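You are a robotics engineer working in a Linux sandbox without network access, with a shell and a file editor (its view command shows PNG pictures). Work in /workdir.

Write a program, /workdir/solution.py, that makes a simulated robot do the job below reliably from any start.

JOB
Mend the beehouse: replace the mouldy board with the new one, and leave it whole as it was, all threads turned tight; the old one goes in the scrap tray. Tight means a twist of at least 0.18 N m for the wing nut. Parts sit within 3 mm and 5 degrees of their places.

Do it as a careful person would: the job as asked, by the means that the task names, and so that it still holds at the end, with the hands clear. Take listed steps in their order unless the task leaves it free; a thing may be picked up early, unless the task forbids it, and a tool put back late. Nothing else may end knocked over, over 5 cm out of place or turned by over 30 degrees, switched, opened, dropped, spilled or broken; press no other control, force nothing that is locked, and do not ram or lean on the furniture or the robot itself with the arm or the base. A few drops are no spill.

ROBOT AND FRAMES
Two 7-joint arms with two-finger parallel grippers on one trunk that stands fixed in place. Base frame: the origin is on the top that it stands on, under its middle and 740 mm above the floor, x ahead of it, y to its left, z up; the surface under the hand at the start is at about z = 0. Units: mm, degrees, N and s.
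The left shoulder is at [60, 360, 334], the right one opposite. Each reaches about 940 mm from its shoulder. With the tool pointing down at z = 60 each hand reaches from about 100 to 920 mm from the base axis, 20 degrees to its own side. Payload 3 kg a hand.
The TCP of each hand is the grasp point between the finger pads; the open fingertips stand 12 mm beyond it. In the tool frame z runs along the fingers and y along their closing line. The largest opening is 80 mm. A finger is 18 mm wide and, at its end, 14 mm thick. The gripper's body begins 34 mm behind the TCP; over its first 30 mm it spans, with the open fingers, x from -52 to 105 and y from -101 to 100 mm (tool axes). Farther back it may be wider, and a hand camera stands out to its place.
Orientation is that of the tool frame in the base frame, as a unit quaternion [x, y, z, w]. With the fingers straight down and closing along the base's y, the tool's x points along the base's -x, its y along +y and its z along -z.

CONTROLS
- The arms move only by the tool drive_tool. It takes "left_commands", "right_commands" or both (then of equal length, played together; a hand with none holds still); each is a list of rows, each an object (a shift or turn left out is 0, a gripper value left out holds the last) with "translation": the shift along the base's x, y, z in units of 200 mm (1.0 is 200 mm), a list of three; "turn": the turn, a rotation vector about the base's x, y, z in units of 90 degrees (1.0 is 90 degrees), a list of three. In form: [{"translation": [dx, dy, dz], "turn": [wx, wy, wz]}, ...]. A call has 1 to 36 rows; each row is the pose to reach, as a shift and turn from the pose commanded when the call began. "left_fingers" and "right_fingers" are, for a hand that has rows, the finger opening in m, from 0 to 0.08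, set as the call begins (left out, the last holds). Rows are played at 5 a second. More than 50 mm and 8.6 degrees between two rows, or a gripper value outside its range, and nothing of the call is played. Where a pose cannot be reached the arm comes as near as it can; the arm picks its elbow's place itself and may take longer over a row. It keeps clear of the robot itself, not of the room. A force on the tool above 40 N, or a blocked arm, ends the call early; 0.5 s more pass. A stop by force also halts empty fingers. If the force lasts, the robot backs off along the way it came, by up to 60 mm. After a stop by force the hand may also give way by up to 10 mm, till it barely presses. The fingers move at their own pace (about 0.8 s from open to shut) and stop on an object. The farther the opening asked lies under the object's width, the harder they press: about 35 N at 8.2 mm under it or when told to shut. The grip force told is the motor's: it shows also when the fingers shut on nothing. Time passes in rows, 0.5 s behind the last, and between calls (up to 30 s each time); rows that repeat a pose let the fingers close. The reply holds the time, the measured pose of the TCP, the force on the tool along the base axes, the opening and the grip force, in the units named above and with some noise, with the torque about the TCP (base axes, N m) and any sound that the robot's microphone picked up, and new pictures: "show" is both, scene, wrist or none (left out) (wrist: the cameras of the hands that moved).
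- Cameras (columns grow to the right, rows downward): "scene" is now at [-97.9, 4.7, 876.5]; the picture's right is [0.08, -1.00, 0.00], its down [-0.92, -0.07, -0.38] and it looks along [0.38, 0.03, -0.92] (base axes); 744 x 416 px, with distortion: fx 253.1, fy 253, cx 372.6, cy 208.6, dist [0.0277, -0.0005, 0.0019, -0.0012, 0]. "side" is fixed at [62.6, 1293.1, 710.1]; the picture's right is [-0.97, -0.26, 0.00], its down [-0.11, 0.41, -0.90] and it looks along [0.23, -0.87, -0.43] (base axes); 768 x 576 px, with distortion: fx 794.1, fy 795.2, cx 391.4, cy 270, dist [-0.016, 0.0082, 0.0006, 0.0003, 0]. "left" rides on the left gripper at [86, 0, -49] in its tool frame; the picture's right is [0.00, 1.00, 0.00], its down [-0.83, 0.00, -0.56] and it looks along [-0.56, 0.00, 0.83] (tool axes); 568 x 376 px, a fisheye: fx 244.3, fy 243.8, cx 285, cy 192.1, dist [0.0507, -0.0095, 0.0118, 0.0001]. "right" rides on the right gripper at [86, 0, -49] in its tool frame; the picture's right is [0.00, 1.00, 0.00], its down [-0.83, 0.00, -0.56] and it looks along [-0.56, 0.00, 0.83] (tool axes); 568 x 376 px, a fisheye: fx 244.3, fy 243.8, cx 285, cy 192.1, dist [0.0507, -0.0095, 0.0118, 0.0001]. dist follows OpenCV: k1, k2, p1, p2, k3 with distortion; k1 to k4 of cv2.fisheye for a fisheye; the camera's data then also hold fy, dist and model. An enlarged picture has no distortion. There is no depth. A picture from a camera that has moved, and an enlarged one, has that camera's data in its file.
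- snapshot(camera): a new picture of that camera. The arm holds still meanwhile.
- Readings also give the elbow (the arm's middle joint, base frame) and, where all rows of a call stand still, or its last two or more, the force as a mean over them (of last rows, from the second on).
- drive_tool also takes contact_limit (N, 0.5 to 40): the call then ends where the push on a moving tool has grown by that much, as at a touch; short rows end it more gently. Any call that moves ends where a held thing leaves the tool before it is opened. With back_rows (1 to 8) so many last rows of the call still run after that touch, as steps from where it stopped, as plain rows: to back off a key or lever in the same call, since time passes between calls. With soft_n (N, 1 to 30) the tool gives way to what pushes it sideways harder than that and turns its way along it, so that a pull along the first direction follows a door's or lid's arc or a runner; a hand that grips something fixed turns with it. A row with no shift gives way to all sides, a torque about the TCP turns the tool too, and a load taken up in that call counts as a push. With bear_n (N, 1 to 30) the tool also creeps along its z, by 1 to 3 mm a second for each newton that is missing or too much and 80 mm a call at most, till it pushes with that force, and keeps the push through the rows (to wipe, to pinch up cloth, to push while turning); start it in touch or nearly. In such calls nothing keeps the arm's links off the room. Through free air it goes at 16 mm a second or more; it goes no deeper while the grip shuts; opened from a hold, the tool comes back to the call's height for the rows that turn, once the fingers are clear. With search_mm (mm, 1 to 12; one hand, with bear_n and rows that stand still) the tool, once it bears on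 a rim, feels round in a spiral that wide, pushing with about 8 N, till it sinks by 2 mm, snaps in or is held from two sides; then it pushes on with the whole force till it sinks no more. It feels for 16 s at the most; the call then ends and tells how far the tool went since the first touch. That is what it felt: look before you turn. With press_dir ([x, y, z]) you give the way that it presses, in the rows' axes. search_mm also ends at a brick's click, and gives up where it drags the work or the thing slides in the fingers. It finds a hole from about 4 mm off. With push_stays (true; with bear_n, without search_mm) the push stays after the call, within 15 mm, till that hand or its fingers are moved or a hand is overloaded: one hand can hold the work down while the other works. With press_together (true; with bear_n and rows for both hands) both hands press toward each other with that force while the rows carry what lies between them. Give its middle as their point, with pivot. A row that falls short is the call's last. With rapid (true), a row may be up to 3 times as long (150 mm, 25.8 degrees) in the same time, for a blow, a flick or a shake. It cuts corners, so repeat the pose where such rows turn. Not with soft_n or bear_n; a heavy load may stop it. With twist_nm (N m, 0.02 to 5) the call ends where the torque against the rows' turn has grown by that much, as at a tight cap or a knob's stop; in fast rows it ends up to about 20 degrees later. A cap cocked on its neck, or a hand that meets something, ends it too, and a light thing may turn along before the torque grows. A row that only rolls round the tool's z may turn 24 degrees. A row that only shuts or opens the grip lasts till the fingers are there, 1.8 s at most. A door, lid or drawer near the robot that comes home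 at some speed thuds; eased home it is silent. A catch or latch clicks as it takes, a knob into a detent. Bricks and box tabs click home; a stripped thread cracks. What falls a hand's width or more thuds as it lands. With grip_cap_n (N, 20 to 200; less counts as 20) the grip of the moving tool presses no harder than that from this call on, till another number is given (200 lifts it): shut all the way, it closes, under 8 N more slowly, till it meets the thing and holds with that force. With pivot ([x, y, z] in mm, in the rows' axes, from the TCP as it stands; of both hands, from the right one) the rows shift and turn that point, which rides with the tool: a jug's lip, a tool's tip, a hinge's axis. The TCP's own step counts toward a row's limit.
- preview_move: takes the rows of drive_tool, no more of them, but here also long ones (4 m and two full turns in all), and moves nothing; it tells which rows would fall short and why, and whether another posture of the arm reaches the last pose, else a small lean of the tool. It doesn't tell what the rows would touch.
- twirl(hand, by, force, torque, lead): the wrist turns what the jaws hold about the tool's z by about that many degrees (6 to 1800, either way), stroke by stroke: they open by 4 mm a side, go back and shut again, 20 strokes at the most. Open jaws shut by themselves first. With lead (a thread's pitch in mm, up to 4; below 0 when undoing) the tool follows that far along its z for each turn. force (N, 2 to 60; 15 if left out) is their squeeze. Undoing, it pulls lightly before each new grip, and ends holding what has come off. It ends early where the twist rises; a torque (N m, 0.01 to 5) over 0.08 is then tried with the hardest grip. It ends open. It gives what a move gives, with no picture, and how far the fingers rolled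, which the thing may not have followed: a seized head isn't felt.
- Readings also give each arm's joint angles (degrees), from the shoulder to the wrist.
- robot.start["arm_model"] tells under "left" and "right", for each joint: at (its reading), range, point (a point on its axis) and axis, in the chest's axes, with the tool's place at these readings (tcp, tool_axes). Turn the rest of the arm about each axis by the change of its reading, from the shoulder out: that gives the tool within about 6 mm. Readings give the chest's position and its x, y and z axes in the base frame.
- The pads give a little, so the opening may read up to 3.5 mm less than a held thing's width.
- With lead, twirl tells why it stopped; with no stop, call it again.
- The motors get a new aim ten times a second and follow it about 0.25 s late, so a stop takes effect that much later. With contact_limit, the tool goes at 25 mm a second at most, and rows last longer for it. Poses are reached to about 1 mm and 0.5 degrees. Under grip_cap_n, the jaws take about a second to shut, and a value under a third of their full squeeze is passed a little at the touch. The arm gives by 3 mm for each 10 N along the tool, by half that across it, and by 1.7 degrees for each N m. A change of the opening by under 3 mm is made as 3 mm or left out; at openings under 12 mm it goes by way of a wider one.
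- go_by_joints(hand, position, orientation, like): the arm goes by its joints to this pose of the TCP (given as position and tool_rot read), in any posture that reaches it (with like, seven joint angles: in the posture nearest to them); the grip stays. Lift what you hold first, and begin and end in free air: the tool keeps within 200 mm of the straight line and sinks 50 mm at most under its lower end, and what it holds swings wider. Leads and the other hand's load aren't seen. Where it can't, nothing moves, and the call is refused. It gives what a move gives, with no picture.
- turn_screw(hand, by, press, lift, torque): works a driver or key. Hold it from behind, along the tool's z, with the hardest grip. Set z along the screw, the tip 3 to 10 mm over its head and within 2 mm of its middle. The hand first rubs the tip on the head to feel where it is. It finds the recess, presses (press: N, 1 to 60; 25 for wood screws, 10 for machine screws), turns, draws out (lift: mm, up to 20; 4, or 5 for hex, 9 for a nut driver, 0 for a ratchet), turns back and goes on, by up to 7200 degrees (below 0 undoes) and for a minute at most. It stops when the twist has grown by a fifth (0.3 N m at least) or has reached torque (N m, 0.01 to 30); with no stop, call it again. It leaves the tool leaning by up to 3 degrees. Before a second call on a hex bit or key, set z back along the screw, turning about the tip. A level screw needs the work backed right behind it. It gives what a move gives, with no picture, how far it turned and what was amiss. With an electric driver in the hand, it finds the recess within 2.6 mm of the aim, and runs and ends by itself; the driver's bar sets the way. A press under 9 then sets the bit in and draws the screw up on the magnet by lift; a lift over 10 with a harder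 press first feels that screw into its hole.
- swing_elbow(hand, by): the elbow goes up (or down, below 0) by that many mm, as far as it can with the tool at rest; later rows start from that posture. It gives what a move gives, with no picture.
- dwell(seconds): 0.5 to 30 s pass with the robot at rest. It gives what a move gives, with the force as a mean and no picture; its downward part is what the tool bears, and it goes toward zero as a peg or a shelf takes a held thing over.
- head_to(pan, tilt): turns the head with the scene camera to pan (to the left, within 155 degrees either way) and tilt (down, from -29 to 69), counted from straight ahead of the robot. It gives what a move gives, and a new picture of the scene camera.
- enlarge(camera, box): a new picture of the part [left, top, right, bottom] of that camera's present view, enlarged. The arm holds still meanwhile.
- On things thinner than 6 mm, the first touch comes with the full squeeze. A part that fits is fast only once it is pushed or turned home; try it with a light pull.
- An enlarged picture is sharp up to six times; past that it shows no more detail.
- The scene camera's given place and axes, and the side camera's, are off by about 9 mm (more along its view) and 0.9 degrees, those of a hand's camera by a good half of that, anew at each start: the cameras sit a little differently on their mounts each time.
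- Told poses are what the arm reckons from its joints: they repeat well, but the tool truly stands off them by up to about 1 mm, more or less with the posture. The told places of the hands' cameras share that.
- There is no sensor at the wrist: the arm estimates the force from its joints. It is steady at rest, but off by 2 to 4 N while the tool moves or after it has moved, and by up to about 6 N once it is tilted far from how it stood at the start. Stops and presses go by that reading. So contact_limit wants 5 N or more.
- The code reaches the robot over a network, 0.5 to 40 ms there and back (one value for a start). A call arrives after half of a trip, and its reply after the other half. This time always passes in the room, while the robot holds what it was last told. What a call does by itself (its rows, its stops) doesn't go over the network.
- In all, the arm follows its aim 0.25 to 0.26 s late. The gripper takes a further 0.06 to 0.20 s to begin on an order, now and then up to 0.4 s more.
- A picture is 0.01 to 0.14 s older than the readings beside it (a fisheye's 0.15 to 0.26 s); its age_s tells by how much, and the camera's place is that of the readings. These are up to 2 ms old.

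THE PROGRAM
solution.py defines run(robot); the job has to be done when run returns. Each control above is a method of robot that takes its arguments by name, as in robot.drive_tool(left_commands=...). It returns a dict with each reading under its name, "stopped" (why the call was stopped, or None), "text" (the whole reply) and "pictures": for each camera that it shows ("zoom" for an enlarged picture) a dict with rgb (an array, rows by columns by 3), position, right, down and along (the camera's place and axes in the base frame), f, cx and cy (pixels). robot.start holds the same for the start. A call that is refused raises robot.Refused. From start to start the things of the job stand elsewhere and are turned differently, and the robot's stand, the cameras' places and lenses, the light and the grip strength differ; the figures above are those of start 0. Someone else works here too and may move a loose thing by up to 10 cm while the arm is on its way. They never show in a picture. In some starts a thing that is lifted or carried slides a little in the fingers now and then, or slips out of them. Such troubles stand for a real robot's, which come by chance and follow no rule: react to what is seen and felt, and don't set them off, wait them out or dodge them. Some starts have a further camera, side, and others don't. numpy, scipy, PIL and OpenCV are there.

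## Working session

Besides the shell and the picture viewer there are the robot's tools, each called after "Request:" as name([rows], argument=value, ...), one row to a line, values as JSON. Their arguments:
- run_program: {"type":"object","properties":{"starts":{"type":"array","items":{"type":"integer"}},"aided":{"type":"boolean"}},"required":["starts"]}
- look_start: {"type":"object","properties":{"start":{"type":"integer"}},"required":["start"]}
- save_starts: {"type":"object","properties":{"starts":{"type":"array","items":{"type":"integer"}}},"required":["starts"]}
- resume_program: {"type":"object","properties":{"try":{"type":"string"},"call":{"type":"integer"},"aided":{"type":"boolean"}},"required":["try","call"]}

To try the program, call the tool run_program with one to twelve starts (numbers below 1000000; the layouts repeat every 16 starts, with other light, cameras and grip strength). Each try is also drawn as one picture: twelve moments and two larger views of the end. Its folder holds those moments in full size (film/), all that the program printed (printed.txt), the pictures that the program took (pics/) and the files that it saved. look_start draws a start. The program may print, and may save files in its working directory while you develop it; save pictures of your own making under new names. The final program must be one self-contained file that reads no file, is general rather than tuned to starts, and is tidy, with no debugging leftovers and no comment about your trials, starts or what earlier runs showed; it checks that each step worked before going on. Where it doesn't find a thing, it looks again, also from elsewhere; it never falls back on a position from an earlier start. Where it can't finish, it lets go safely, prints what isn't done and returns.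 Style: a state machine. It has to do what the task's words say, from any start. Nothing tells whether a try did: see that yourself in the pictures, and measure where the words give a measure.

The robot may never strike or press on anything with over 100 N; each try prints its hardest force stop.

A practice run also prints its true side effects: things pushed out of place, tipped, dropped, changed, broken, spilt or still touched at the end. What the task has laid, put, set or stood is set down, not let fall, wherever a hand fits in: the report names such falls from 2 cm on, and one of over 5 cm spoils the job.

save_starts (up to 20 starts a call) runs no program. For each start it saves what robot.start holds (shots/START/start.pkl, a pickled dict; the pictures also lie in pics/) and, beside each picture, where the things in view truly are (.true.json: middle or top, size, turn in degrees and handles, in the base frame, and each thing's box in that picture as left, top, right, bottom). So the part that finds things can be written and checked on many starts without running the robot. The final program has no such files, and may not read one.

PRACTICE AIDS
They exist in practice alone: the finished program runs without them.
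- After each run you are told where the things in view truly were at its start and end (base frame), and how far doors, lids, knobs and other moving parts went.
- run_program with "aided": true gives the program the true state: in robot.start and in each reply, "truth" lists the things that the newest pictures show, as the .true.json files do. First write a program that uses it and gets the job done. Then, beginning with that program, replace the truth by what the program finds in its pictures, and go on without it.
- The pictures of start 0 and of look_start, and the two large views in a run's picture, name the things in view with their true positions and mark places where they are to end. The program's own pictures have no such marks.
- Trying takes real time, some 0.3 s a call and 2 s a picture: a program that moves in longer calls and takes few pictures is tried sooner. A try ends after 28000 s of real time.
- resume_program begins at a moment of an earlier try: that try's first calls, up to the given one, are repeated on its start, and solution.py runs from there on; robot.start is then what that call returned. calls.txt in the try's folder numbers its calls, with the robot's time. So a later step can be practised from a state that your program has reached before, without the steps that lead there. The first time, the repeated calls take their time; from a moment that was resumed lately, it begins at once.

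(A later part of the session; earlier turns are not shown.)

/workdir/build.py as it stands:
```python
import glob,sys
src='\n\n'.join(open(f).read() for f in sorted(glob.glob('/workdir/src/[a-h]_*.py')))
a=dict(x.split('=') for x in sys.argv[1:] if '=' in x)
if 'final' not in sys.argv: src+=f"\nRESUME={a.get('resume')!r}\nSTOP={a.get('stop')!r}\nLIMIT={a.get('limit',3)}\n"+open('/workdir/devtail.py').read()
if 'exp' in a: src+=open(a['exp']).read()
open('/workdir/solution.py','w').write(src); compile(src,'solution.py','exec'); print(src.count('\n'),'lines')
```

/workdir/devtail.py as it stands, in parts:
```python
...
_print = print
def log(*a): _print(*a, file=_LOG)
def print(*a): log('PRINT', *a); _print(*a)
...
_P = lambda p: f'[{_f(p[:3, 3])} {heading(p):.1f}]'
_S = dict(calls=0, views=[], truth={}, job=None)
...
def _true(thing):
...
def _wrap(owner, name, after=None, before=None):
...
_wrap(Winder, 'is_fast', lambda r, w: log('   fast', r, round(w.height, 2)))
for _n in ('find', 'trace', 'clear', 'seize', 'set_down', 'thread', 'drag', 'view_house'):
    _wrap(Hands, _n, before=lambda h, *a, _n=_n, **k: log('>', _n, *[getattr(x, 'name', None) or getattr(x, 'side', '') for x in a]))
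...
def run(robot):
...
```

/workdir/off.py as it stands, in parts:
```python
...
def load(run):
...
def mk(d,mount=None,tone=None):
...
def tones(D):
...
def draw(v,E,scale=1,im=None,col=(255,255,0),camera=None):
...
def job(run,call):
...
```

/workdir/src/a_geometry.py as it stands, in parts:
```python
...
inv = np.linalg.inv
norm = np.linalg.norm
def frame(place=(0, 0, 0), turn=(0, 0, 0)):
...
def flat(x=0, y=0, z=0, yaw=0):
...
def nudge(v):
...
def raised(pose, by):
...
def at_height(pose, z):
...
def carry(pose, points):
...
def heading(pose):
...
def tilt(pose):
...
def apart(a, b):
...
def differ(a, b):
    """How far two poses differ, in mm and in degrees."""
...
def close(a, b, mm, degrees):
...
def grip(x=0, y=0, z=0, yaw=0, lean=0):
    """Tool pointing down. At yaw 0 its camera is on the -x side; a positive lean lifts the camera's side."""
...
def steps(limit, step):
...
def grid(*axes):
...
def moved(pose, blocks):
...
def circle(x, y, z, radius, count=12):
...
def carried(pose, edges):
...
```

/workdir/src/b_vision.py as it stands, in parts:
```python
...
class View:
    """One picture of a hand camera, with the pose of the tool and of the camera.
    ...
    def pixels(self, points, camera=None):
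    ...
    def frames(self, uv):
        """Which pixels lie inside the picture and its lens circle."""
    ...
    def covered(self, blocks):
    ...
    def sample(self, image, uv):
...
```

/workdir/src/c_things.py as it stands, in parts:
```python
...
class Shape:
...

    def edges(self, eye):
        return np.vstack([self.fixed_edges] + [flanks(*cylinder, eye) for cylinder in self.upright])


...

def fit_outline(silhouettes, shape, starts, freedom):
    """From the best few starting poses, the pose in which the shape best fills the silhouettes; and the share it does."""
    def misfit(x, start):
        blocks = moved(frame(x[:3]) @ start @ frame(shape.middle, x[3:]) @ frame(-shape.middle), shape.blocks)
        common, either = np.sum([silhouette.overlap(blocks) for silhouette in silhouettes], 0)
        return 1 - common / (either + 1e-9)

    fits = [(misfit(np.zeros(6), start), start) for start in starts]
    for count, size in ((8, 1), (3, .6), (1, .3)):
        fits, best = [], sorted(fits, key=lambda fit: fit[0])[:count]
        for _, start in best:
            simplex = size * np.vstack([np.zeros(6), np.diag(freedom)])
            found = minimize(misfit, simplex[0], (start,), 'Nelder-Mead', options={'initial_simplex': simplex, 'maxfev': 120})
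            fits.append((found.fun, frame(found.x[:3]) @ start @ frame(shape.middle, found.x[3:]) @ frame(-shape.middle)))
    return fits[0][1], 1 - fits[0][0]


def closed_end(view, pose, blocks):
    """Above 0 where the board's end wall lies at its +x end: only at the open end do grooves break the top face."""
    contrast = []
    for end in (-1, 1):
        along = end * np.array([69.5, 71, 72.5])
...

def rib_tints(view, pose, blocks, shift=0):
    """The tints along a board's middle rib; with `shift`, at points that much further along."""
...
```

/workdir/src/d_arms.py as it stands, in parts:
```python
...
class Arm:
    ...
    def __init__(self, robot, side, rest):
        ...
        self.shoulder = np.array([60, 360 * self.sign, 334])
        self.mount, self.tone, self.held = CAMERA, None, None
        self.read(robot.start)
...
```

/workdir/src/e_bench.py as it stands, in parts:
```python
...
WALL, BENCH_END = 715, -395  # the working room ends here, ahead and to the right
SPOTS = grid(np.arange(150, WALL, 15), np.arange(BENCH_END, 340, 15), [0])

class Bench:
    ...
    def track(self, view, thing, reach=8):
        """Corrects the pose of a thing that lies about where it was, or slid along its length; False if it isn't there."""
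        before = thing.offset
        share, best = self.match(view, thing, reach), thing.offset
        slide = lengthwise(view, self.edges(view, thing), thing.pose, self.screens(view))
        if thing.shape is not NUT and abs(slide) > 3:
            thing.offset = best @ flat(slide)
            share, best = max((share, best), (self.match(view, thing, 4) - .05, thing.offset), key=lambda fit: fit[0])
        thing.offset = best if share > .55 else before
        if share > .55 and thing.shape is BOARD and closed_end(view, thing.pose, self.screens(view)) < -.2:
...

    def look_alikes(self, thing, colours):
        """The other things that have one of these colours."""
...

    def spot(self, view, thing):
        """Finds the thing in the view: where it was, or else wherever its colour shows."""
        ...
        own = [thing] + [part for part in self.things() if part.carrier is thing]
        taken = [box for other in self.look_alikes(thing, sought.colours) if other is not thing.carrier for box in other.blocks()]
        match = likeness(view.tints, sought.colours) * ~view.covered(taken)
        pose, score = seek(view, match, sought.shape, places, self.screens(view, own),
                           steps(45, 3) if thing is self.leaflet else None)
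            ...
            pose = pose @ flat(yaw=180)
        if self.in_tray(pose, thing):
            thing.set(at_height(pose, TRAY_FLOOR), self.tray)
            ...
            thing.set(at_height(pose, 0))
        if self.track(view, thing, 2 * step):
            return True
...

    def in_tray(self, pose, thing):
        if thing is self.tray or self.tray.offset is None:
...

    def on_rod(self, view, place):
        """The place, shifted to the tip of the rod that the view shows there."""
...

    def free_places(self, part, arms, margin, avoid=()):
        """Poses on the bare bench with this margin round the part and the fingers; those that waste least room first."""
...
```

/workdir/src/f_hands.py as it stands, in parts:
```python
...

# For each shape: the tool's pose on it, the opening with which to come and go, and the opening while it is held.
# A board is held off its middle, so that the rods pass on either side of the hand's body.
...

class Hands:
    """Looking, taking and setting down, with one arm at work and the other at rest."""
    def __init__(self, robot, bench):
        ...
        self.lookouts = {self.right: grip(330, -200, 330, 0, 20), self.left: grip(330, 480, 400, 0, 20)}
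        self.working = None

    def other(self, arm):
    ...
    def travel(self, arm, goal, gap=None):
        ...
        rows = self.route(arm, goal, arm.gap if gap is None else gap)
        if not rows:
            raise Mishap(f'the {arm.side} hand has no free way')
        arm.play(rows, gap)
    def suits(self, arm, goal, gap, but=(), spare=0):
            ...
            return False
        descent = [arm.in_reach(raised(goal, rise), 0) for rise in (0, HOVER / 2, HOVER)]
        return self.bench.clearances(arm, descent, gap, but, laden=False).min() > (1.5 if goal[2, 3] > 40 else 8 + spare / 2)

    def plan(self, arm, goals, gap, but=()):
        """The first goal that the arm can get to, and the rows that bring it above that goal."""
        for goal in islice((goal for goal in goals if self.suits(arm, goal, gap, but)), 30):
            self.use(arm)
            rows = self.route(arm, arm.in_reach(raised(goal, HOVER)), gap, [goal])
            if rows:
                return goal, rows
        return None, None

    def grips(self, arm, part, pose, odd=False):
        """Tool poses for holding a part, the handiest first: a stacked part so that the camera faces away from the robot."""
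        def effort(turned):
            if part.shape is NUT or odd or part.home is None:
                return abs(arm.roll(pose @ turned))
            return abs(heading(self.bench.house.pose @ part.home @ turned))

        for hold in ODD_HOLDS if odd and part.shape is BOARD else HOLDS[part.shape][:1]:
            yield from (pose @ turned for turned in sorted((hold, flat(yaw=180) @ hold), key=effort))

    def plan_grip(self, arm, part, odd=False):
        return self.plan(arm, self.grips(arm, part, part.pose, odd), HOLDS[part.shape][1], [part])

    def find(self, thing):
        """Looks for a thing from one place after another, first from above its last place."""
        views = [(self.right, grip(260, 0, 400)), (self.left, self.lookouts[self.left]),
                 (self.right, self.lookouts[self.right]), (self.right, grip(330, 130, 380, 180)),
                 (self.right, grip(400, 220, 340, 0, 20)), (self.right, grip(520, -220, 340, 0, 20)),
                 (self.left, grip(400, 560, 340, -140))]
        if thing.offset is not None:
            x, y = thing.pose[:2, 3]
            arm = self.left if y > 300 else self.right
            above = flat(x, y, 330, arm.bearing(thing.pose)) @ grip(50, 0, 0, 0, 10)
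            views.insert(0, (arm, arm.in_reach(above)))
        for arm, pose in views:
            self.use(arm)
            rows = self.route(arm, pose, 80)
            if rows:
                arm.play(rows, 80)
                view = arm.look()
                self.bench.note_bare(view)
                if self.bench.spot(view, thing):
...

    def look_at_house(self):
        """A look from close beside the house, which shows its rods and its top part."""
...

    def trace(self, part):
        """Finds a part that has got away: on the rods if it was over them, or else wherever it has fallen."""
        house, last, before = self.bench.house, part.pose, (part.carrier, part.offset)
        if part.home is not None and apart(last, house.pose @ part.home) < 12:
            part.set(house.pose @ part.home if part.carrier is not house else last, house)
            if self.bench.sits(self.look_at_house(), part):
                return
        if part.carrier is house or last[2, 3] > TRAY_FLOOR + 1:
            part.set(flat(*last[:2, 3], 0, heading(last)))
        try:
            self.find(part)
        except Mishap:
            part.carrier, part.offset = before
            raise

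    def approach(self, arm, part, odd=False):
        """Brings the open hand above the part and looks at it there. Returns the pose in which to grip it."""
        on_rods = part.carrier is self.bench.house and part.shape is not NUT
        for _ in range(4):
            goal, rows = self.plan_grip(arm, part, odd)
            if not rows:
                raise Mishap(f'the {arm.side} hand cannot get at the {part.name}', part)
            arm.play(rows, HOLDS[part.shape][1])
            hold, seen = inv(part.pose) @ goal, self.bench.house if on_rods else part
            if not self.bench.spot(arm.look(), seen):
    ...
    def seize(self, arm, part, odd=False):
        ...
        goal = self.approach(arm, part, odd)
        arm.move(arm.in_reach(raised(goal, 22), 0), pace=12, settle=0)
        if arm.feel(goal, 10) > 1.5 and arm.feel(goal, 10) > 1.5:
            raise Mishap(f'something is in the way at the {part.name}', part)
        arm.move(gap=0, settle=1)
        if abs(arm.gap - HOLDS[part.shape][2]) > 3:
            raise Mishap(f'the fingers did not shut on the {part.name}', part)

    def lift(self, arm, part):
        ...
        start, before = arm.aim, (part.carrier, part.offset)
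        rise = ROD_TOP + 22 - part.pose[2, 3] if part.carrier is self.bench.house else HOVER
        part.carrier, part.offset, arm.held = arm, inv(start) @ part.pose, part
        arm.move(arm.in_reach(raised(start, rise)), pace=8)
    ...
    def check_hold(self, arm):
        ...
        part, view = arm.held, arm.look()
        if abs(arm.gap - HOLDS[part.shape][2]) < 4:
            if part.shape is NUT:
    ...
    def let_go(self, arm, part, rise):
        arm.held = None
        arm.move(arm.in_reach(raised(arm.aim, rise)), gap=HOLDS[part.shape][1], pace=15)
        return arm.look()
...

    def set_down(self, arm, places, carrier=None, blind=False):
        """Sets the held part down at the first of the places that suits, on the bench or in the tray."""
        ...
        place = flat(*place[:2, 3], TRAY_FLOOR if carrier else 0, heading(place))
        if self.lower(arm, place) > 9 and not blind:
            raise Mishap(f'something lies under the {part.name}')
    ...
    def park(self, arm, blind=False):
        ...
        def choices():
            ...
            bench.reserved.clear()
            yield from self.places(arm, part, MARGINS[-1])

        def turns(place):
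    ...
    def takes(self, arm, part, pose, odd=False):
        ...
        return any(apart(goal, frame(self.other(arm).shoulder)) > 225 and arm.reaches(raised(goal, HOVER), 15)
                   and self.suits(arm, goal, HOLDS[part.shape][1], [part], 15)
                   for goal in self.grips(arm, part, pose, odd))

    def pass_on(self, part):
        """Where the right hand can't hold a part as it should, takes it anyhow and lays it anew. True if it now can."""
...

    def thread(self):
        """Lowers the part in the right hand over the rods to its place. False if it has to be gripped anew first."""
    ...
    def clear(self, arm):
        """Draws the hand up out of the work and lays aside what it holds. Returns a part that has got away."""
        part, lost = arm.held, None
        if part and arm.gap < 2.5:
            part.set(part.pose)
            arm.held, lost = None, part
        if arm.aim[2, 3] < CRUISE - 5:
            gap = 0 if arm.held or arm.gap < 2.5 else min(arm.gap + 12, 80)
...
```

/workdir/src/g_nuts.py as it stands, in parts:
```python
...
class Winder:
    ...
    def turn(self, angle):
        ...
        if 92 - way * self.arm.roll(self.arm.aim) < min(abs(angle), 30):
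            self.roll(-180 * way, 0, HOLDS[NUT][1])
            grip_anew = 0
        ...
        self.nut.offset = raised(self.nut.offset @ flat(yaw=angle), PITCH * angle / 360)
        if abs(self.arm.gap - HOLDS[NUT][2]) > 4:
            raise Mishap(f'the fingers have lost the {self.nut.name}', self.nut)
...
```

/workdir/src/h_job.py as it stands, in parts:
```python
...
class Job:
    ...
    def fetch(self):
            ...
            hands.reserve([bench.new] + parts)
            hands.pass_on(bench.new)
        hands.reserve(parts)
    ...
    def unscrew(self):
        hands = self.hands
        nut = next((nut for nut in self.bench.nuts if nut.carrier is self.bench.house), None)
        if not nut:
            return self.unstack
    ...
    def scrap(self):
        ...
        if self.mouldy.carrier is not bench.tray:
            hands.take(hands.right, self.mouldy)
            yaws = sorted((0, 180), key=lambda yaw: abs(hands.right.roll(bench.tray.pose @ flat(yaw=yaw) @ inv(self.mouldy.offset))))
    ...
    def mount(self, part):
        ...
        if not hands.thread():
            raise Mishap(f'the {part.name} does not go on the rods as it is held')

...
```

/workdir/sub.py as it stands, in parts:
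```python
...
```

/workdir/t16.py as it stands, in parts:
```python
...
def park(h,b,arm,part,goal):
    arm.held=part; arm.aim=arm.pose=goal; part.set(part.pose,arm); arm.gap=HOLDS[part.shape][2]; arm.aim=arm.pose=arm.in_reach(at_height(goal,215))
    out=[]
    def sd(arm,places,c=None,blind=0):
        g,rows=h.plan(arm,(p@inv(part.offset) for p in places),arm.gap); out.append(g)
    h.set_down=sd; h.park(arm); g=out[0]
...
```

View /workdir/v/a.png

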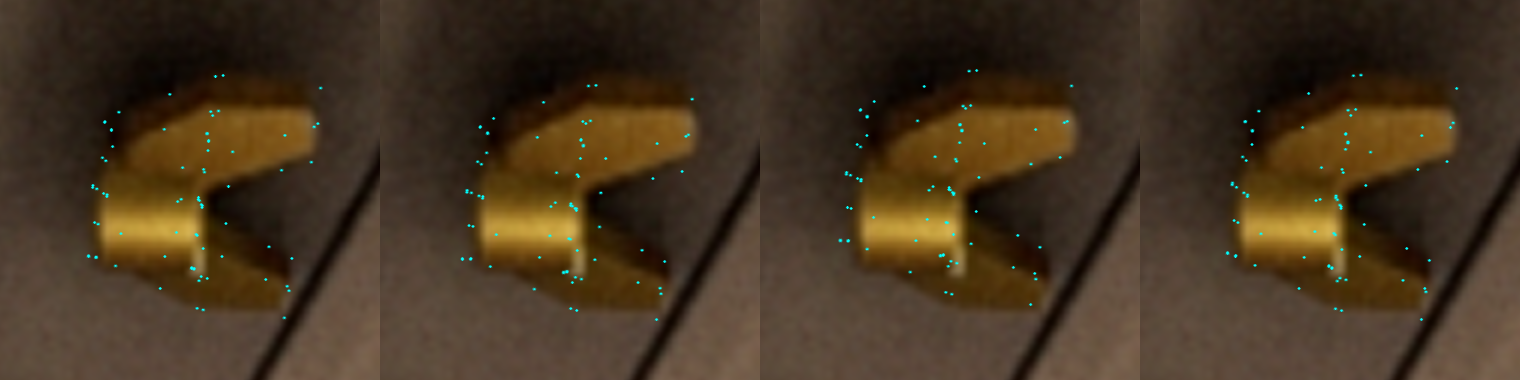

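```bash
cd /workdir && cat > e.py <<'E'
from sub import *
# ---- things
between('c','def fit_outline(','def closed_end(','''def fit_outline(silhouettes, shape, starts, freedom):
    """From the best few starting poses, the pose in which the shape best fills the silhouettes; and the share it does."""
    def placed(x, start):
        centre = carry(start, shape.middle)
        return frame(centre) @ nudge(x) @ frame(-centre) @ start

    def misfit(x, start):
        blocks = moved(placed(x, start), shape.blocks)
        common, either = np.sum([silhouette.overlap(blocks) for silhouette in silhouettes], 0)
        return 1 - common / (either + 1e-9)

    fits = [(misfit(np.zeros(6), start), start) for start in starts]
    for count, size in ((8, 1), (3, .6), (1, .3)):
        simplex = size * np.vstack([np.zeros(6), np.diag(freedom)])
        refine = partial(minimize, misfit, simplex[0], method='Nelder-Mead', options={'initial_simplex': simplex, 'maxfev': 130})
        found = [(refine(args=(start,)), start) for _, start in sorted(fits, key=lambda fit: fit[0])[:count]]
        fits = [(result.fun, placed(result.x, start)) for result, start in found]
    return fits[0][1], 1 - fits[0][0]


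''')
sub('c','''    def edges(self, eye):
        return carried(self.pose''','''    def bottom(self):
        return self.skin()[:, 2].min()

    def edges(self, eye):
        return carried(self.pose''')
# ---- bench
sub('e','''        before = thing.offset
        share, best = self.match''','''        before = thing.offset
        if tilt(thing.pose) > ASKEW:
            silhouette = self.silhouette(view, thing, carry(thing.pose, thing.shape.middle))
            pose, share = fit_outline([silhouette], thing.shape, [thing.pose], (4, 4, 0, 0, 0, 6))
            thing.offset = pose if share > .6 else before
            return share > .6
        share, best = self.match''')
between('e','    def look_alikes','    def spot','''    def colour_maps(self, view, thing):
        """How well each pixel has the thing's colour, and which pixels belong to other things that may have it too."""
        colours = (self.top() if thing is self.house else thing).colours
        others = [other for other in self.things([thing, thing.carrier]) if other.carrier is not thing and (
            other is self.leaflet or (likeness(np.array(other.colours), colours).max() > .15 if other.colours else other.home is not None))]
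        return likeness(view.tints, colours), view.covered([box for other in others for box in other.blocks()])

    def silhouette(self, view, part, centre):
        return Silhouette(view, *self.colour_maps(view, part), centre, 1.3 * part.shape.radius, self.screens(view, [part]))

    def patches(self, view, part):
        """The places where the view shows a patch of the part's colour and about its size, the nearest first."""
        match, known = self.colour_maps(view, part)
        xs, ys = np.arange(0, WALL + 60, 2), np.arange(BENCH_END - 60, 760, 2)
        points = grid(xs, ys, [10])
        uv = view.pixels(points)
        shown = (view.sample(match * ~known, uv) > .5) & view.frames(uv)
        labels = cv2.connectedComponents(shown.reshape(len(xs), -1).astype(np.uint8))[1].ravel()
        sizes = np.bincount(labels) / np.prod(part.shape.half)
        places = [points[labels == label].mean(0) for label in np.flatnonzero((sizes > .25) & (sizes < 4))]
        return sorted(places, key=lambda place: apart(frame(place), part.pose))

    def pin_down(self, views, part, place):
        """Finds how a part lies from its outline in several views, the first of which shows it over `place`."""
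        shape, eye = part.shape, views[0].eye
        disc = grid(*[steps(shape.radius, shape.radius / 6)] * 2, [0])
        layers = np.array([place + (eye - place) * (z - place[2]) / (eye[2] - place[2]) + disc for z in range(4, 190, 3)])
        votes = sum(view.sample(match * ~known, view.pixels(layers))
                    for view in views for match, known in [self.colour_maps(view, part)]) ** 3 + 1e-9
        level = votes.sum(1).argmax()
        centre = np.average(layers[level], 0, votes[level])
        starts = [flat(*centre, yaw) @ frame(turn=(roll, 0, 0)) @ frame(turn=(0, pitch, 0)) @ frame(-shape.middle)
                  for yaw, roll, pitch in grid(range(0, 360, 20), range(0, 181, 30), steps(50, 25))]
        pose, share = fit_outline([self.silhouette(view, part, centre) for view in views], shape, starts,
                                  [shape.radius / 7] * 3 + [15] * 3)
        if share < .6:
            return False
        if shape is BOARD:
            pose = max(pose, pose @ frame((0, 0, 16), (180, 0, 0)), key=lambda way: way[2, 2] + grooves_shown(views, way))
        self.lay(part, pose if tilt(pose) > ASKEW else flat(*pose[:3, 3], heading(pose)))
        self.track(views[-1], part)
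        return True

    def lay(self, thing, pose):
        """Notes a thing at a pose; if that is about on the bench top or the tray's floor, then right on it."""
        in_tray = thing is not self.tray and self.tray.offset is not None and (
            np.abs(carry(inv(self.tray.pose), pose[:3, 3])[:2]) < TRAY.half).all()
        thing.set(pose)
        gap = thing.bottom() - TRAY_FLOOR * in_tray
        if gap < 5:
            thing.set(raised(pose, -gap), self.tray if in_tray and tilt(pose) < ASKEW else None)

''')
sub('e','''        taken = [box for other in self.look_alikes(thing, sought.colours) if other is not thing.carrier for box in other.blocks()]
        match = likeness(view.tints, sought.colours) * ~view.covered(taken)
        pose, score = seek(view, match, ''','''        match, known = self.colour_maps(view, thing)
        pose, score = seek(view, match * ~known, ''')
between('e','        if self.in_tray(pose, thing):','        if self.track(view, thing, 2 * step)','        self.lay(thing, at_height(pose, 0))\n')
between('e','    def in_tray','    def on_rod','')
sub('e','SPOTS = grid','ASKEW = 8  # a part that leans more than this does not lie on its base\nSPOTS = grid')
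sub('c','def rib_tints(','''def grooves_shown(views, pose):
    """How clearly, 0 to 1, the views show a board's grooves where this pose has them."""
    grooves = carried(pose, BOARD.fixed_edges[np.abs(BOARD.fixed_edges[:, 1]) < 27])
    facing = [view for view in views if carry(inv(pose), view.eye)[2] > 40]
    return max((view.support(grooves, np.zeros((1, 3)), 1.5)[0] for view in facing), default=.3)


def rib_tints(''')
# ---- hands
between('f','# For each shape','class Hands','''# For each shape: the tool's usual pose on it, and the opening with which to come and go.
# A board is held off its middle, so that the rods pass on either side of the hand's body.
HOLDS = {BOARD: grip(-12.7, 0, 14), ROOF: grip(0, 0, 32), NUT: grip(0, 0, 14)}
OPENINGS = {BOARD: 69, ROOF: 60, NUT: 46}
# Postures of the left arm at rest: ready for work, and with its wide shoulder joint turned out of the right hand's way.
READY, TUCKED = [-55, 0, 0, 90, 0, 90, 0], [55, 0, -110, 90, 0, 90, 0]


def odd_grips(shape, pose):
    """Every tool pose in which a part at this pose can be held well enough to lay it down anew."""
    def over(x, y, floor, yaw, lean):
        return grip(x, y, floor + 12.4 * np.cos(np.radians(lean)) + 9 * abs(np.sin(np.radians(lean))), yaw, lean)

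    leans = 0, 12, 24, 34, 42, -18
    if shape is ROOF:
        holds = [over(along, 0, 19, 0, lean) for lean in leans for along in (0, 25, -25)]
    elif shape is BOARD:
        holds = [over(along, 0, 1.5, 0, lean) for lean in leans for along in (-12.7, 15, -40, 40)]
        holds += [frame((0, 0, 8), (90, 0, 0)) @ over(0, 0, 12, yaw, lean) for lean in leans for yaw in (0, 180)]
    else:
        holds = [over(0, 0, 1.5, yaw, lean) for lean in leans for yaw in (0, 25, -25)]
    grips = [pose @ flat(yaw=yaw) @ hold for hold in holds for yaw in (0, 180)]
    if shape is NUT:
        tips, floor = carry(pose, (0, 0, 15)), carry(pose, NUT.skin)[:, 2].min()
        yaws = np.degrees(np.arctan2(pose[1, 0], pose[0, 0])) + np.array([90, 72, 108, -90, -72, -108])
        grips += [over(*tips[:2], floor, yaw, lean) for lean in leans for yaw in yaws]
    return [goal for goal in grips if tilt(goal) > 125]


def eased(pose):
    """The tool pose, leant back so far that the hand clears a level top."""
    x, y = pose[2, :2]
    excess = 180 - tilt(pose) - (45 if x > 2 * abs(y) else 18)
    return pose @ frame(turn=np.array([y, -x, 0]) / np.hypot(x, y) * excess) if excess > 0 else pose


def girth(part, tool):
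    """How wide a part is between the pads."""
    points = carry(inv(tool), part.skin())
    return np.ptp(points[(np.abs(points[:, 0]) < 10) & (points[:, 2] < 13), 1])


''')
sub('f','        self.working = None\n','        self.working, self.goal, self.troubled = None, None, []\n')
sub('f',"        descent = [arm.in_reach(raised(goal, rise), 0) for rise in (0, HOVER / 2, HOVER)]\n",
"        descent = [arm.in_reach(pose, 0) for pose in (goal, goal @ flat(z=-HOVER / 2), raised(goal, HOVER))]\n")
between('f','    def plan(self','    def look_at_house','''    def plan(self, arm, goals, gap, but=()):
        """The first goal that the arm can get to, and the rows that bring it above that goal.

        A goal on the bench that has twice led to a mishap is passed over.
        """
        goals = (goal for goal in goals if goal[2, 3] > 40 or sum(close(goal, bad, 8, 8) for bad in self.troubled) < 2)
        for goal in islice((goal for goal in goals if self.suits(arm, goal, gap, but)), 30):
            self.use(arm)
            rows = self.route(arm, arm.in_reach(raised(goal, HOVER)), gap, [goal @ flat(z=-HOVER / 2), goal])
            if rows:
                self.goal = goal
                return goal, rows
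        return None, None

    def grips(self, arm, part, pose, odd=False):
        """Tool poses for holding a part, the handiest first: one for the stack with the camera facing away from the robot."""
        def strain(goal):
            hold = inv(pose) @ goal
            return (max(250 - arm.span(raised(goal, HOVER)), 0) + .8 * (180 - tilt(goal)) + abs(arm.roll(goal)) / 12
                    + norm(hold[:2, 3]) / 5 + 3 * differ(hold, eased(hold))[1])

        def facing(goal):
            return abs(heading(self.bench.house.pose @ part.home @ inv(pose) @ goal))

        if odd:
            return sorted(odd_grips(part.shape, pose), key=strain)
        usual = (pose @ flat(yaw=yaw) @ HOLDS[part.shape] for yaw in (0, 180) if tilt(pose) < ASKEW)
        return sorted(usual, key=strain if part.shape is NUT or part.home is None else facing)

    def plan_grip(self, arm, part, odd=False):
        return self.plan(arm, self.grips(arm, part, part.pose, odd), OPENINGS[part.shape], [part])

    def looks(self, stations):
        """Views from those of the stations, each an arm and the poses that will do, which can be got to."""
        for arm, *poses in stations:
            self.use(arm)
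            rows = next(filter(None, (self.route(arm, arm.in_reach(pose), 80) for pose in poses)), None)
            if rows:
                arm.play(rows, 80)
                yield arm.look()

    def look_round(self, thing):
        """Views from one place after another, first from above the thing's last place."""
        stations = [(self.right, grip(260, 0, 400)), (self.left, self.lookouts[self.left]),
                    (self.right, self.lookouts[self.right]), (self.right, grip(330, 130, 380, 180)),
                    (self.right, grip(400, 220, 340, 0, 20)), (self.right, grip(520, -220, 340, 0, 20)),
                    (self.right, grip(200, -140, 340, 140)), (self.left, grip(400, 560, 340, -140))]
        if thing.offset is not None:
            x, y = thing.pose[:2, 3]
            arm = self.left if y > 300 else self.right
            stations.insert(0, (arm, flat(x, y, 330, arm.bearing(thing.pose)) @ grip(50, 0, 0, 0, 10)))
        for view in self.looks(stations):
            self.bench.note_bare(view)
            yield view

    def look_about(self, place):
        """Views of a place from three sides."""
        arm = self.left if place[1] > 300 else self.right
        yaws = arm.bearing(frame(place)) - 45 * arm.sign + np.array([-100, 0, 100])
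        return self.looks((arm, *(grip(*place[:2], height, yaw) for height in (150, 230, 330))) for yaw in yaws)

    def find(self, thing):
        """Looks for a thing that stands on its base. Returns the view that shows it."""
        for view in self.look_round(thing):
            if self.bench.spot(view, thing):
                return view
        raise Mishap(f'the {thing.name} is not to be found')

    def locate(self, part):
        """Looks for a part that may lie anyhow: by its colour from afar, then by its outline from several sides."""
        tried = []
        for view in self.look_round(part):
            for place in self.bench.patches(view, part)[:2]:
                if all(norm(place - other) > 15 for other in tried):
                    tried.append(place)
                    if self.bench.pin_down([view, *self.look_about(place)], part, place):
                        return
        raise Mishap(f'the {part.name} is not to be found')

''')
between('f','    def trace','    def approach','''    def trace(self, part):
        """Finds a part that has got away, on the rods or wherever it has fallen; and lays it anew if it lies badly."""
        bench, house, seat = self.bench, self.bench.house, None
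        if part.home is not None and apart(part.pose, house.pose @ part.home) < 12:
            seat = part.pose if part.carrier is house else house.pose @ part.home
            part.set(seat, house)
            if bench.sits(self.look_at_house(), part):
                return
        before, part.carrier, part.offset = (part.carrier, part.offset), None, part.pose
        try:
            self.locate(part)
        except Mishap:
            part.carrier, part.offset = before
            raise
        if seat is not None and differ(part.pose, seat)[0] < 6 and tilt(part.pose) < ASKEW:
            part.set(seat, house)
        elif part.carrier is not bench.tray or part.shape is not BOARD:
            if tilt(part.pose) > ASKEW or part.bottom() > 1 or bench.room(part.shape, part.pose, [part]) < 5:
                self.relay(part)

''')
sub('f','            arm.play(rows, HOLDS[part.shape][1])\n','            arm.play(rows, OPENINGS[part.shape])\n')
sub('f','        arm.move(arm.in_reach(raised(goal, 22), 0), pace=12, settle=0)\n','        arm.move(arm.in_reach(goal @ flat(z=-HOVER / 2), 0), pace=12, settle=0)\n')
sub('f','''        if abs(arm.gap - HOLDS[part.shape][2]) > 3:
''','''        arm.width = arm.gap
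        if abs(arm.gap + 1 - girth(part, goal)) > 3.5:
''')
sub('f','''        rise = ROD_TOP + 22 - part.pose[2, 3] if part.carrier is self.bench.house else HOVER
''','''        rise = max(ROD_TOP + 22 - part.bottom(), 20) if apart(part.pose, self.bench.house.pose) < 60 else HOVER
''')
sub('f','if abs(arm.gap - HOLDS[part.shape][2]) < 4:','if abs(arm.gap - arm.width) < 4:')
sub('f','gap=HOLDS[part.shape][1], pace=15','gap=OPENINGS[part.shape], pace=15')
between('f','    def set_down','            if not rows:\n                raise Mishap(f\'there is no place','''    def setting(self, arm, place):
        """The tool's pose that sets the held part down at the place, as nearly level as the hand can lean."""
        offset, skin = arm.held.offset, arm.held.shape.skin
        pose = eased(place @ inv(offset)) @ offset
        pose[:3, 3] = place[:3, 3] - (0, 0, (skin @ pose[2, :3]).min())
        return pose @ inv(offset)

    def set_down(self, arm, places, carrier=None, blind=False):
        """Sets the held part down at the first of the places that suits, on the bench or in the tray."""
        part, but = arm.held, [carrier]
        for _ in range(4):
            goals = (self.setting(arm, carrier.pose @ place if carrier else place) for place in places)
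            goal, rows = self.plan(arm, map(arm.in_reach, goals) if carrier else goals, arm.gap, but)
''')
sub('f','if self.lower(arm, place) > 9 and not blind','if self.lower(arm, self.setting(arm, place) @ part.offset) > 9 and not blind')
sub('f','self.suits(arm, goal, HOLDS[part.shape][1], [part], 15)','self.suits(arm, goal, OPENINGS[part.shape], [part], 15)')
sub('f','''            yield from self.places(arm, part, MARGINS[-1])
''','''            yield from islice(self.places(arm, part, MARGINS[-1]), 0, 100, 10)
            yield from bench.free_places(part, [arm], MARGINS[-1])
''')
between('f','    def pass_on','    def thread','''    def relay(self, part):
        """Takes a part anyhow, with the nearer hand if that can, and lays it anew. False if no hand can get at it."""
        for arm in sorted((self.left, self.right), key=lambda arm: apart(part.pose, frame(arm.shoulder))):
            if self.plan_grip(arm, part, True)[1]:
                self.take(arm, part, True)
                self.park(arm)
                return True
        return False

    def pick_up(self, part):
        """Takes a part with the right hand as it should be held; where it lies badly for that, first lays it anew."""
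        for _ in range(4):
            if part.carrier is self.bench.house or self.plan_grip(self.right, part)[1]:
                break
            if not self.relay(part):
                self.drag(part)
        self.take(self.right, part)

''')
sub('f','''        part, lost = arm.held, None
''','''        part, lost = arm.held, None
        if self.goal is not None:
            self.troubled.append(self.goal)
            self.goal = None
''')
sub('d','self.mount, self.tone, self.held = CAMERA, None, None','self.mount, self.tone = CAMERA, None\n        self.held = self.width = None')
sub('g','HOLDS[NUT][1]','OPENINGS[NUT]'); sub('g','HOLDS[NUT][2]','self.arm.width')
sub('h','hands.pass_on(bench.new)','hands.relay(bench.new)')
sub('h','hands.take(hands.right, self.mouldy)','hands.pick_up(self.mouldy)')
between('h','        hands = self.hands\n        for _ in range(4):\n            if hands.pass_on','            raise Mishap(f\'the {part.name} does not go on','''        self.hands.pick_up(part)
        if not self.hands.thread():
''')
sub('t16.py','arm.gap=HOLDS[part.shape][2]','arm.gap=girth(part,goal)-1')
sub('t16.py','(p@inv(part.offset) for p in places)','(h.setting(arm,p) for p in places)')
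sub('t16.py','arm.held=part; arm.aim=arm.pose=goal; part.set(part.pose,arm);','arm.held=part; p0=part.pose; arm.aim=arm.pose=goal; part.set(p0,arm);')
E
python e.py && grep -n "HOLDS" src/*.py | cut -c1-150; time python t17.py None 2
```

```text
src/f_hands.py:7:HOLDS = {BOARD: grip(-12.7, 0, 14), ROOF: grip(0, 0, 32), NUT: grip(0, 0, 14)}
src/f_hands.py:135:        usual = (pose @ flat(yaw=yaw) @ HOLDS[part.shape] for yaw in (0, 180) if tilt(pose) < ASKEW)
src/h_job.py:153:            if thing.shape in HOLDS and thing.offset is not None:
0: direct (300,55,90) (435,-170,15) (420,-5,90) (315,-200,15) (390,-335,-30)  m29 6s
1: direct (420,220,-30) (570,-200,-15) (375,40,60) (360,-335,-30) (465,-200,60)  m31 6s
2: direct (270,-35,90) (435,295,150) (390,-65,90) (375,-245,30) (495,-305,30)  m30 6s
3: direct (150,-65,180) (255,-50,180) (405,295,75) (420,-20,75) (540,-80,30)  m29 6s
4: left->(300,-35,-60) (390,295,0) (420,-5,0) (285,295,90) (420,-155,60) (360,-305,15)  m27 11s
5: left->(390,325,15) (270,55,90) (405,-20,15) (360,-185,15) (375,-335,-30) (510,-290,90)  m27 7s
6: direct (360,-50,0) (315,-185,105) (270,-50,90) (510,-230,75) (585,-335,30)  m23 6s
7: left->(270,25,90) (285,-110,105) (360,-20,165) (330,325,165) (405,-335,15) (540,-245,90)  m31 11s
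8: left->(375,325,15) (405,55,0) (390,-50,0) (285,-5,90) (420,-215,90) (510,-335,15)  m30 8s
9: stuck (495,-350,135) (630,-305,-15) (270,-95,90) (390,-80,75) (555,-230,90) ['near wing nut'] m18 10s
10: left->(300,-35,45) (420,-20,0) (150,-65,180) (285,295,90) (420,280,105) (420,-140,150)  m31 9s
11: left->(285,55,-105) (150,100,180) (435,130,0) (495,-125,105) (375,-335,-30) (525,-320,-30)  m30 8s
12: left->(285,55,-105) (150,100,180) (435,-275,120) (435,25,105) (390,-155,120) (525,-155,120)  m30 8s
13: direct (150,-65,180) (270,-20,75) (375,-305,-15) (390,10,90) (540,-125,60)  m30 6s
14: left->(285,55,-105) (150,100,180) (390,55,-15) (420,-170,75) (375,-335,-30) (555,-155,75)  m31 8s
15: left->(375,280,30) (165,-50,180) (375,-35,75) (270,-50,90) (615,-185,45) (615,-320,45) ['board 6'] m16 15s
drag right (156,211,122,0) [120.  30.   0.] 2.4934465885162354
real	2m24.160s
user	2m23.712s
sys	0m0.484s
```

```bash
cd /workdir && cat >> off.py <<'E'
def world(d):
    """A Bench as logged with this view."""
    b=Bench(); W=dict(d['world']); C={'board 6':[(.52,-.41,0)],'board 5':[(-.68,-.35,0)],'board 3':[(.72,.02,0)]}
    for t in [b.leaflet,b.tray,b.house,b.new,b.roof]+b.boards+b.nuts:
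        if t.name in W: t.set(W[t.name]); t.colours=C.get(t.name,t.colours)
    for t in [b.new,b.roof]+b.boards+b.nuts:
        if t.offset is not None and b.house.offset is not None and apart(t.pose,b.house.pose)<50 and t.pose[2,3]<160: t.set(t.pose,b.house)
    return b
E
cat > t37.py <<'E'
from off import *
from multiprocessing import Pool
def one(run):
    D=tones(load(run[5:])); out=[]
    for k,d in enumerate(D):
        if d['mount'] is None or abs(d['gap']-46)>2: continue
        b=world(d); v=mk(d); nut=min(b.nuts,key=lambda n:apart(n.pose,v.tool))
        if apart(nut.pose,v.tool)>30: continue
        s=b.match(v,nut,8); S=b.silhouette(v,nut,carry(nut.pose,NUT.middle)); c,e=S.overlap(nut.blocks())
        out.append(f"{k}{'^' if nut.pose[2,3]>100 else '_'}{s:.2f}/{c/e:.2f}")
    return run[5:]+' '+' '.join(out)
if __name__=='__main__': print('\n'.join(Pool(2).map(one,sorted(glob.glob('runs/021*')+glob.glob('runs/019*')))))
E
python t37.py
```

```text
019_start1 3^0.78/0.39 4^0.80/0.55
019_start11 8^0.78/0.34 9^0.83/0.56 12_0.78/0.59 13^0.77/0.69 14^0.89/0.62 17_0.81/0.65 58_0.83/0.61 62^0.85/0.00 63^0.87/0.60 75^0.83/0.41 76_0.85/0.65 80^0.82/0.50 81^0.86/nan 87^0.78/0.42
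019_start15 8^0.70/0.37 9^0.76/0.60 12_0.78/0.62 13^0.73/0.57 14^0.81/0.98 17_0.72/0.65 58_0.84/0.63 62^0.82/0.00 63^0.89/0.62 68^0.76/0.49 69_0.68/0.69 73^0.68/0.30 74^0.90/0.00 85^0.75/0.46
019_start6 3^0.72/0.31 4^0.78/0.43 7_0.72/0.65 8^0.71/0.61 9^0.70/0.36 12_0.80/0.58 57_0.78/0.64 61^0.79/0.00 62^0.83/0.58 69^0.80/0.43 70_0.86/0.71 74^0.74/0.00 75^0.86/0.00 81^0.73/0.53
019_start9 3^0.76/0.37 4^0.87/0.59 7_0.69/0.64 8^0.76/0.65 9^0.84/0.59 12_0.79/0.64
021_start16 10^0.64/0.30 11^0.65/0.41 14_0.62/0.52 15^0.68/0.48 16^0.71/0.37 19_0.73/0.55
021_start17 3^0.85/0.39 4^0.74/0.60 7_0.71/0.72 8^0.81/0.40 9^0.78/0.53 12_0.67/0.70 53_0.70/0.71 57^0.95/0.00 58^0.84/0.54 110^0.75/0.40 111_0.00/0.00 112_0.78/0.63 128_0.80/0.53 135_0.00/0.23
021_start18 3^0.84/0.36 4^0.90/0.53 7_0.75/0.56 8^0.76/0.86 9^0.86/0.48 12_0.73/0.62 54_0.75/0.62 58^0.85/0.00 59^0.93/0.60 107^0.80/0.46 108_0.92/0.61 112^0.78/0.26 113^0.92/0.60 174^0.76/0.43
021_start19 3^0.82/0.38 4^0.78/0.52 7_0.74/0.54 8^0.77/0.94 9^0.84/0.57 12_0.72/0.51 53_0.87/0.63 57^0.90/0.00 58^0.83/0.60 107^0.75/0.48 108_0.85/0.58 112^0.82/0.56 113^0.87/nan 177^0.73/0.40
021_start20 9^0.77/0.31 10^0.83/0.50 13_0.85/0.59 14^0.78/0.67 15^0.83/0.54 18_0.89/0.52
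021_start21 8^0.78/0.38 9^0.84/0.60 12_0.79/0.56 13^0.82/0.35 14^0.91/0.60 17_0.72/0.65
021_start23 8^0.73/0.34 9^0.80/0.55 12_0.71/0.56 13^0.75/0.59 14^0.73/0.62 17_0.77/0.68 58_0.75/0.65 62^0.80/0.00 63^0.83/0.57 113^0.80/0.45 114_0.82/0.66 118^0.82/0.55 119^0.84/0.00 180^0.67/0.42
021_start24 8^0.77/0.35 9^0.81/0.61 12_0.78/0.65 13^0.82/0.72 14^0.81/0.63 68_0.89/0.63 72^0.89/0.00 73^0.80/0.63 122^0.77/0.48
021_start25 3^0.71/0.40 4^0.77/0.54 7_0.81/0.71 8^0.77/0.55 9^0.83/0.55 12_0.78/0.68 63_0.75/0.69 67^0.80/0.00 68^0.82/0.58 117^0.80/0.51 118_0.79/0.71 122^0.77/0.63 123^0.80/0.00 185^0.64/0.45
021_start26 13^0.76/0.38 14^0.75/0.60 17_0.88/0.68 18^0.81/0.72 19^0.78/0.61 22_0.77/0.77 63_0.86/0.64 67^0.84/0.00 68^0.86/0.63 114^0.75/0.53 115_0.77/0.75 119^0.77/0.58 120^0.91/0.00 182^0.65/0.50
021_start28 8^0.74/0.37 9^0.88/0.65 12_0.94/0.64 13^0.77/0.71 14^0.78/0.67 17_0.68/0.62 58_0.89/0.64 62^0.76/0.00 63^0.93/0.63 113^0.79/0.49 114_0.72/0.59 118^0.86/0.59 119^0.85/0.00 184^0.77/0.55
021_start30 /workdir/t37.py:10: RuntimeWarning: invalid value encountered in scalar divide
  out.append(f"{k}{'^' if nut.pose[2,3]>100 else '_'}{s:.2f}/{c/e:.2f}")
/workdir/t37.py:10: RuntimeWarning: invalid value encountered in scalar divide
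  out.append(f"{k}{'^' if nut.pose[2,3]>100 else '_'}{s:.2f}/{c/e:.2f}")
```

```bash
cd /workdir && cat > e.py <<'E'
from sub import *
sub('f','''    def looks(self, stations):
        """Views from those of the stations, each an arm and the poses that will do, which can be got to."""
        for arm, *poses in stations:
            self.use(arm)
            rows = next(filter(None, (self.route(arm, arm.in_reach(pose), 80) for pose in poses)), None)
            if rows:
                arm.play(rows, 80)
                yield arm.look()
''','''    def look_from(self, arm, *poses):
        """A view from the first of the poses that the arm can get to, or None."""
        self.use(arm)
        for pose in poses:
            rows = self.route(arm, arm.in_reach(pose), 80)
            if rows:
                arm.play(rows, 80)
                return arm.look()
''')
sub('f','''        for view in self.looks(stations):
''','''        for view in filter(None, (self.look_from(*station) for station in stations)):
''')
between('f','    def look_about','    def find(','''    def look_about(self, place, radius):
        """Enlarged views of all that lies within this radius of a place, from three sides."""
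        arm = self.left if place[1] > 300 else self.right
        for yaw in arm.bearing(frame(place)) - 45 * arm.sign + np.array([-100, 0, 100]):
            view = self.look_from(arm, *(grip(*place[:2], height, yaw) for height in (150, 230, 330)))
            if view:
                uv = np.clip(view.pixels(place + circle(0, 0, 10, radius)[:, :3]), 0, view.image.shape[1::-1])
                yield arm.look([*uv.min(0).astype(int).tolist(), *uv.max(0).astype(int).tolist()])

''')
sub('f','*self.look_about(place)]','*self.look_about(place, part.shape.radius + 40)]')
sub('e','centre) for view in views], shape, starts,','centre) for view in views[-3:]], shape, starts,')
between('f','        before, part.carrier, part.offset = (part.carrier','    def approach','''        for _ in range(4):
            self.locate(part)
            if seat is not None and differ(part.pose, seat)[0] < 6 and tilt(part.pose) < ASKEW:
                part.set(seat, house)
                return
            if bench.lies_well(part) or not self.relay(part):
                return

''')
sub('e','    def free_places','''    def lies_well(self, part):
        """Whether a part rests on its base in the open, or is a board that rests in the tray."""
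        if part.carrier is self.tray:
            return part.shape is BOARD
        return tilt(part.pose) < ASKEW and part.bottom() < 1 and self.room(part.shape, part.pose, [part]) > 5

    def free_places''')
sub('e','''        others = [other for other in self.things([thing, thing.carrier]) if other.carrier is not thing and (
            other is self.leaflet or (likeness(np.array(other.colours), colours).max() > .15 if other.colours else other.home is not None))]
''','''
        def alike(other):
            if other.colours and other is not self.leaflet:
                return likeness(np.array(other.colours), colours).max() > .15
            return other is self.leaflet or other.shape is BOARD

        others = [other for other in self.things([thing, thing.carrier]) if other.carrier is not thing and alike(other)]
''')
sub('devtail.py',"for _n in ('find', 'trace',","""_wrap(_G, 'fit_outline', lambda r, s, sh, st, fr: log('   outline', len(s), _P(r[0]), f'tilt{tilt(r[0]):.0f} {r[1]:.2f}'))
_wrap(Bench, 'patches', lambda r, *a: log('   patches', *[p[:2] for p in r]))
_wrap(Bench, 'pin_down', lambda r, b, v, t, p: log('   PIN', t.name, r, _P(t.pose), f'tilt{tilt(t.pose):.0f}', _true(t)))
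if DROP:
    def _arm_drop(h, arm, part, *a):
        r = _S.setdefault('rng', np.random.default_rng(int(abs(arm.robot.start['right_position'][0] * 10 + arm.robot.start['left_position'][1] * 1000)) + len(DROP)))
        _S['fuse'] = None
        if _S.setdefault('drops', 0) < DROP[0] and r.random() < DROP[1 + (part.shape is not NUT)] and _S['job'].state.__name__ != 'recover':
            _S['fuse'] = int(r.integers(8, 34)); _S['drops'] += 1
    _wrap(Hands, 'lift', before=_arm_drop)
    _play = Arm.play
    def _dropping(arm, rows, gap=None, **lim):
        n = _S.get('fuse')
        if n is None or not arm.held or lim: return _play(arm, rows, gap, **lim)
        if n >= len(rows) - 1:
            _S['fuse'] = max(n - len(rows), 0); return _play(arm, rows, gap)
        _S['fuse'] = None; _S['job'].mishaps -= 1
        if n: _play(arm, rows[:n])
        if arm.held.bottom() > ROD_TOP + 15 and arm.held.shape is not NUT: arm.move(arm.aim @ frame(turn=(0, _S['rng'].uniform(-10, 10), 0)), settle=0)
        _print('DROP', arm.held.name, _P(arm.held.pose)); log('DROP', arm.held.name, _P(arm.held.pose))
        _play(arm, [arm.aim] * 3, 80); _play(arm, [raised(arm.aim, 12)] * 2); _play(arm, [arm.aim] * 2, 0)
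        raise Mishap('dropped on purpose')
    Arm.play = _dropping
for _n in ('find', 'trace', 'locate', 'relay',""")
sub('build.py',"""LIMIT={a.get('limit',3)}\\n""","""LIMIT={a.get('limit',3)}\\nDROP={a.get('drop')}\\n""")
sub('devtail.py',"print('\\n' * 3)","print('\\n' * 3)")
E
python e.py
grep -n -A45 "> drag" runs/021_start25/log.txt | cut -c1-150 | head -60
```

```text
253:> drag new board
254-#175 342.5 r n23 [156.7 210.2 72.5] 122 F[1 2 0] T0.00 g0.0 j[34 41 46 118 -46 41 -12]  
255-   look 33 #176
256-   end -1.95
257-   track new board True 0.78,0.88 [104.8 194.4 0.0 -177.8] err[0.8 -0.6 0.0 0.2] tilt0
258-#177 344.4 r n3 [157.2 211.0 42.2] 122 F[0 -0 2] T0.03 g0.0 j[36 45 43 116 -50 39 -9]  
259-#178 346.0 r n5 [158.0 210.6 28.0] 122 F[-0 -0 2] T0.03 g0.0 j[37 47 42 115 -52 38 -9] row 5 (right changed by as much as was asked; the  
260-#179 353.7 r n36 [226.1 259.6 28.0] 122 F[-2 -2 8] T0.05 g0.0 j[38 54 40 101 -48 44 -19]  
261-#180 356.7 r n12 [247.3 271.2 28.1] 122 F[-2 -1 6] T0.01 g0.0 j[38 55 40 97 -47 46 -22]  
262-#181 358.4 r n6 [247.8 271.0 86.6] 122 F[2 0 -1] T-0.01 g0.0 j[35 49 44 99 -44 50 -24]  
263-> find new board
264-   preview right hand would fall short: row 5, 6 (row 5: the arm would meet the other arm; short by 33.0 mm and 6.0 degrees; no clear posture reac
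265-   preview right hand would fall short: row 9, 10 (row 9: the arm would meet the other arm; short by 9.0 mm and 3.0 degrees; no clear posture reac
266-   preview right hand would fall short: row 16 (row 16: the arm would meet the other arm; short by 38.0 mm and 4.0 degrees; no clear posture reach
267-#186 363.0 r n18 [259.8 0.2 400.2] -0 F[2 1 0] T-0.04 g79.7 j[9 -38 42 134 25 77 39]  
268-   look 34 #187
269-   end 1.0
270-   track new board True 0.89 [184.3 251.1 0.0 -177.4] err[0.3 -0.9 0.0 0.6] tilt0
271-> seize right new board 
272-#190 369.3 r n25 [197.1 251.8 58.6] -178 F[2 1 1] T0.03 g68.6 j[35 50 45 106 -49 46 -76]  
273-   look 35 #191
274-   end 2.93
275-   track new board True 0.89 [184.8 251.7 0.0 -177.6] err[0.8 -0.3 0.0 0.4] tilt0
276-#192 370.6 r n2 [196.6 252.1 36.3] -177 F[0 0 2] T0.05 g68.6 j[37 52 43 105 -51 45 -75]  
277-#193 372.2 r n5 [196.9 252.1 14.3] -177 F[0 -1 1] T0.11 g68.6 j[38 54 41 104 -52 43 -74]  
278-#194 374.2 r n2 [196.9 252.0 14.3] -177 F[0 -1 0] T0.08 g57.5 j[38 54 41 104 -52 43 -74]  
279-#195 376.4 r n8 [197.1 250.4 58.3] -177 F[0 -5 -4] T0.44 g57.5 j[36 50 45 106 -49 46 -76]  
280-   look 36 #196
281-   fit [-5.8  0.4 -7.7] [0.1 7.  0.2] 0.39
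282-   fit [-2.7  0.1 -2.9] [ 0.4 12.   0.7] 0.79
283-   hold new board [-10.    0.1  16.9] err[0.6 0.6 0.1 0.0] tilt13
284-> thread
285-#198 385.4 r n31 [222.7 -8.6 196.6] -1 F[-1 -0 -1] T0.01 g57.5 j[5 -38 72 158 40 40 43]  
286-   look 37 #199
287-   fit [-6.5  0.1 -8.5] [0.1 7.3 0. ] 0.22
288-   fit [-3.6  0.6 -3.8] [ 0.6 15.4 -0.1] 0.5
289-PRINT Mishap: the new board has slipped
290-== recover at call 199
291-> clear right
292-#200 390.5 r n7 [222.9 -8.9 230.1] -2 F[-0 1 -2] T-0.07 g57.5 j[8 -42 66 156 38 46 43]  
293-   look 38 #201
294-   fit [-6.8  0.1 -9. ] [ 0.1  6.9 -0. ] 0.18
295-   fit [14.1  0.5 -8.6] [ 0.5 15.7 -0. ] 0.52
296-> set_down right 
297-#203 396.8 r n13 [290.5 270.7 59.2] 44 F[1 0 2] T0.00 g57.5 j[-72 -51 141 104 45 31 1]  
298-   look 39 #204
```

```bash
cd /workdir && python - <<'E'
from off import *
D=load('021_start25'); ims=[]
for k in(34,35,36):
    d=D[k]; v=mk(d); im=draw(v,TRUNK.skin[(TRUNK.skin[:,1]>200)&(TRUNK.skin[:,2]<25)],1) if k==34 else v.picture['rgb'][...,::-1].copy(); ims.append(im)
cv2.imwrite('v/a.png',np.hstack(ims))
E
grep -c . runs/021_start25/log.txt; grep "hold " runs/021_start25/log.txt | awk '{print $NF}' | tr '\n' ' '
```

```text
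926
tilt0 tilt0 tilt0 tilt0 tilt0 tilt0 tilt0 tilt0 tilt0 tilt0 tilt0 tilt0 tilt13 tilt0 tilt1 tilt0 tilt0 tilt0 tilt0 tilt0 tilt1 tilt0 tilt0 tilt0 tilt0 tilt0 tilt1 tilt0 tilt0 tilt0 tilt0 
```

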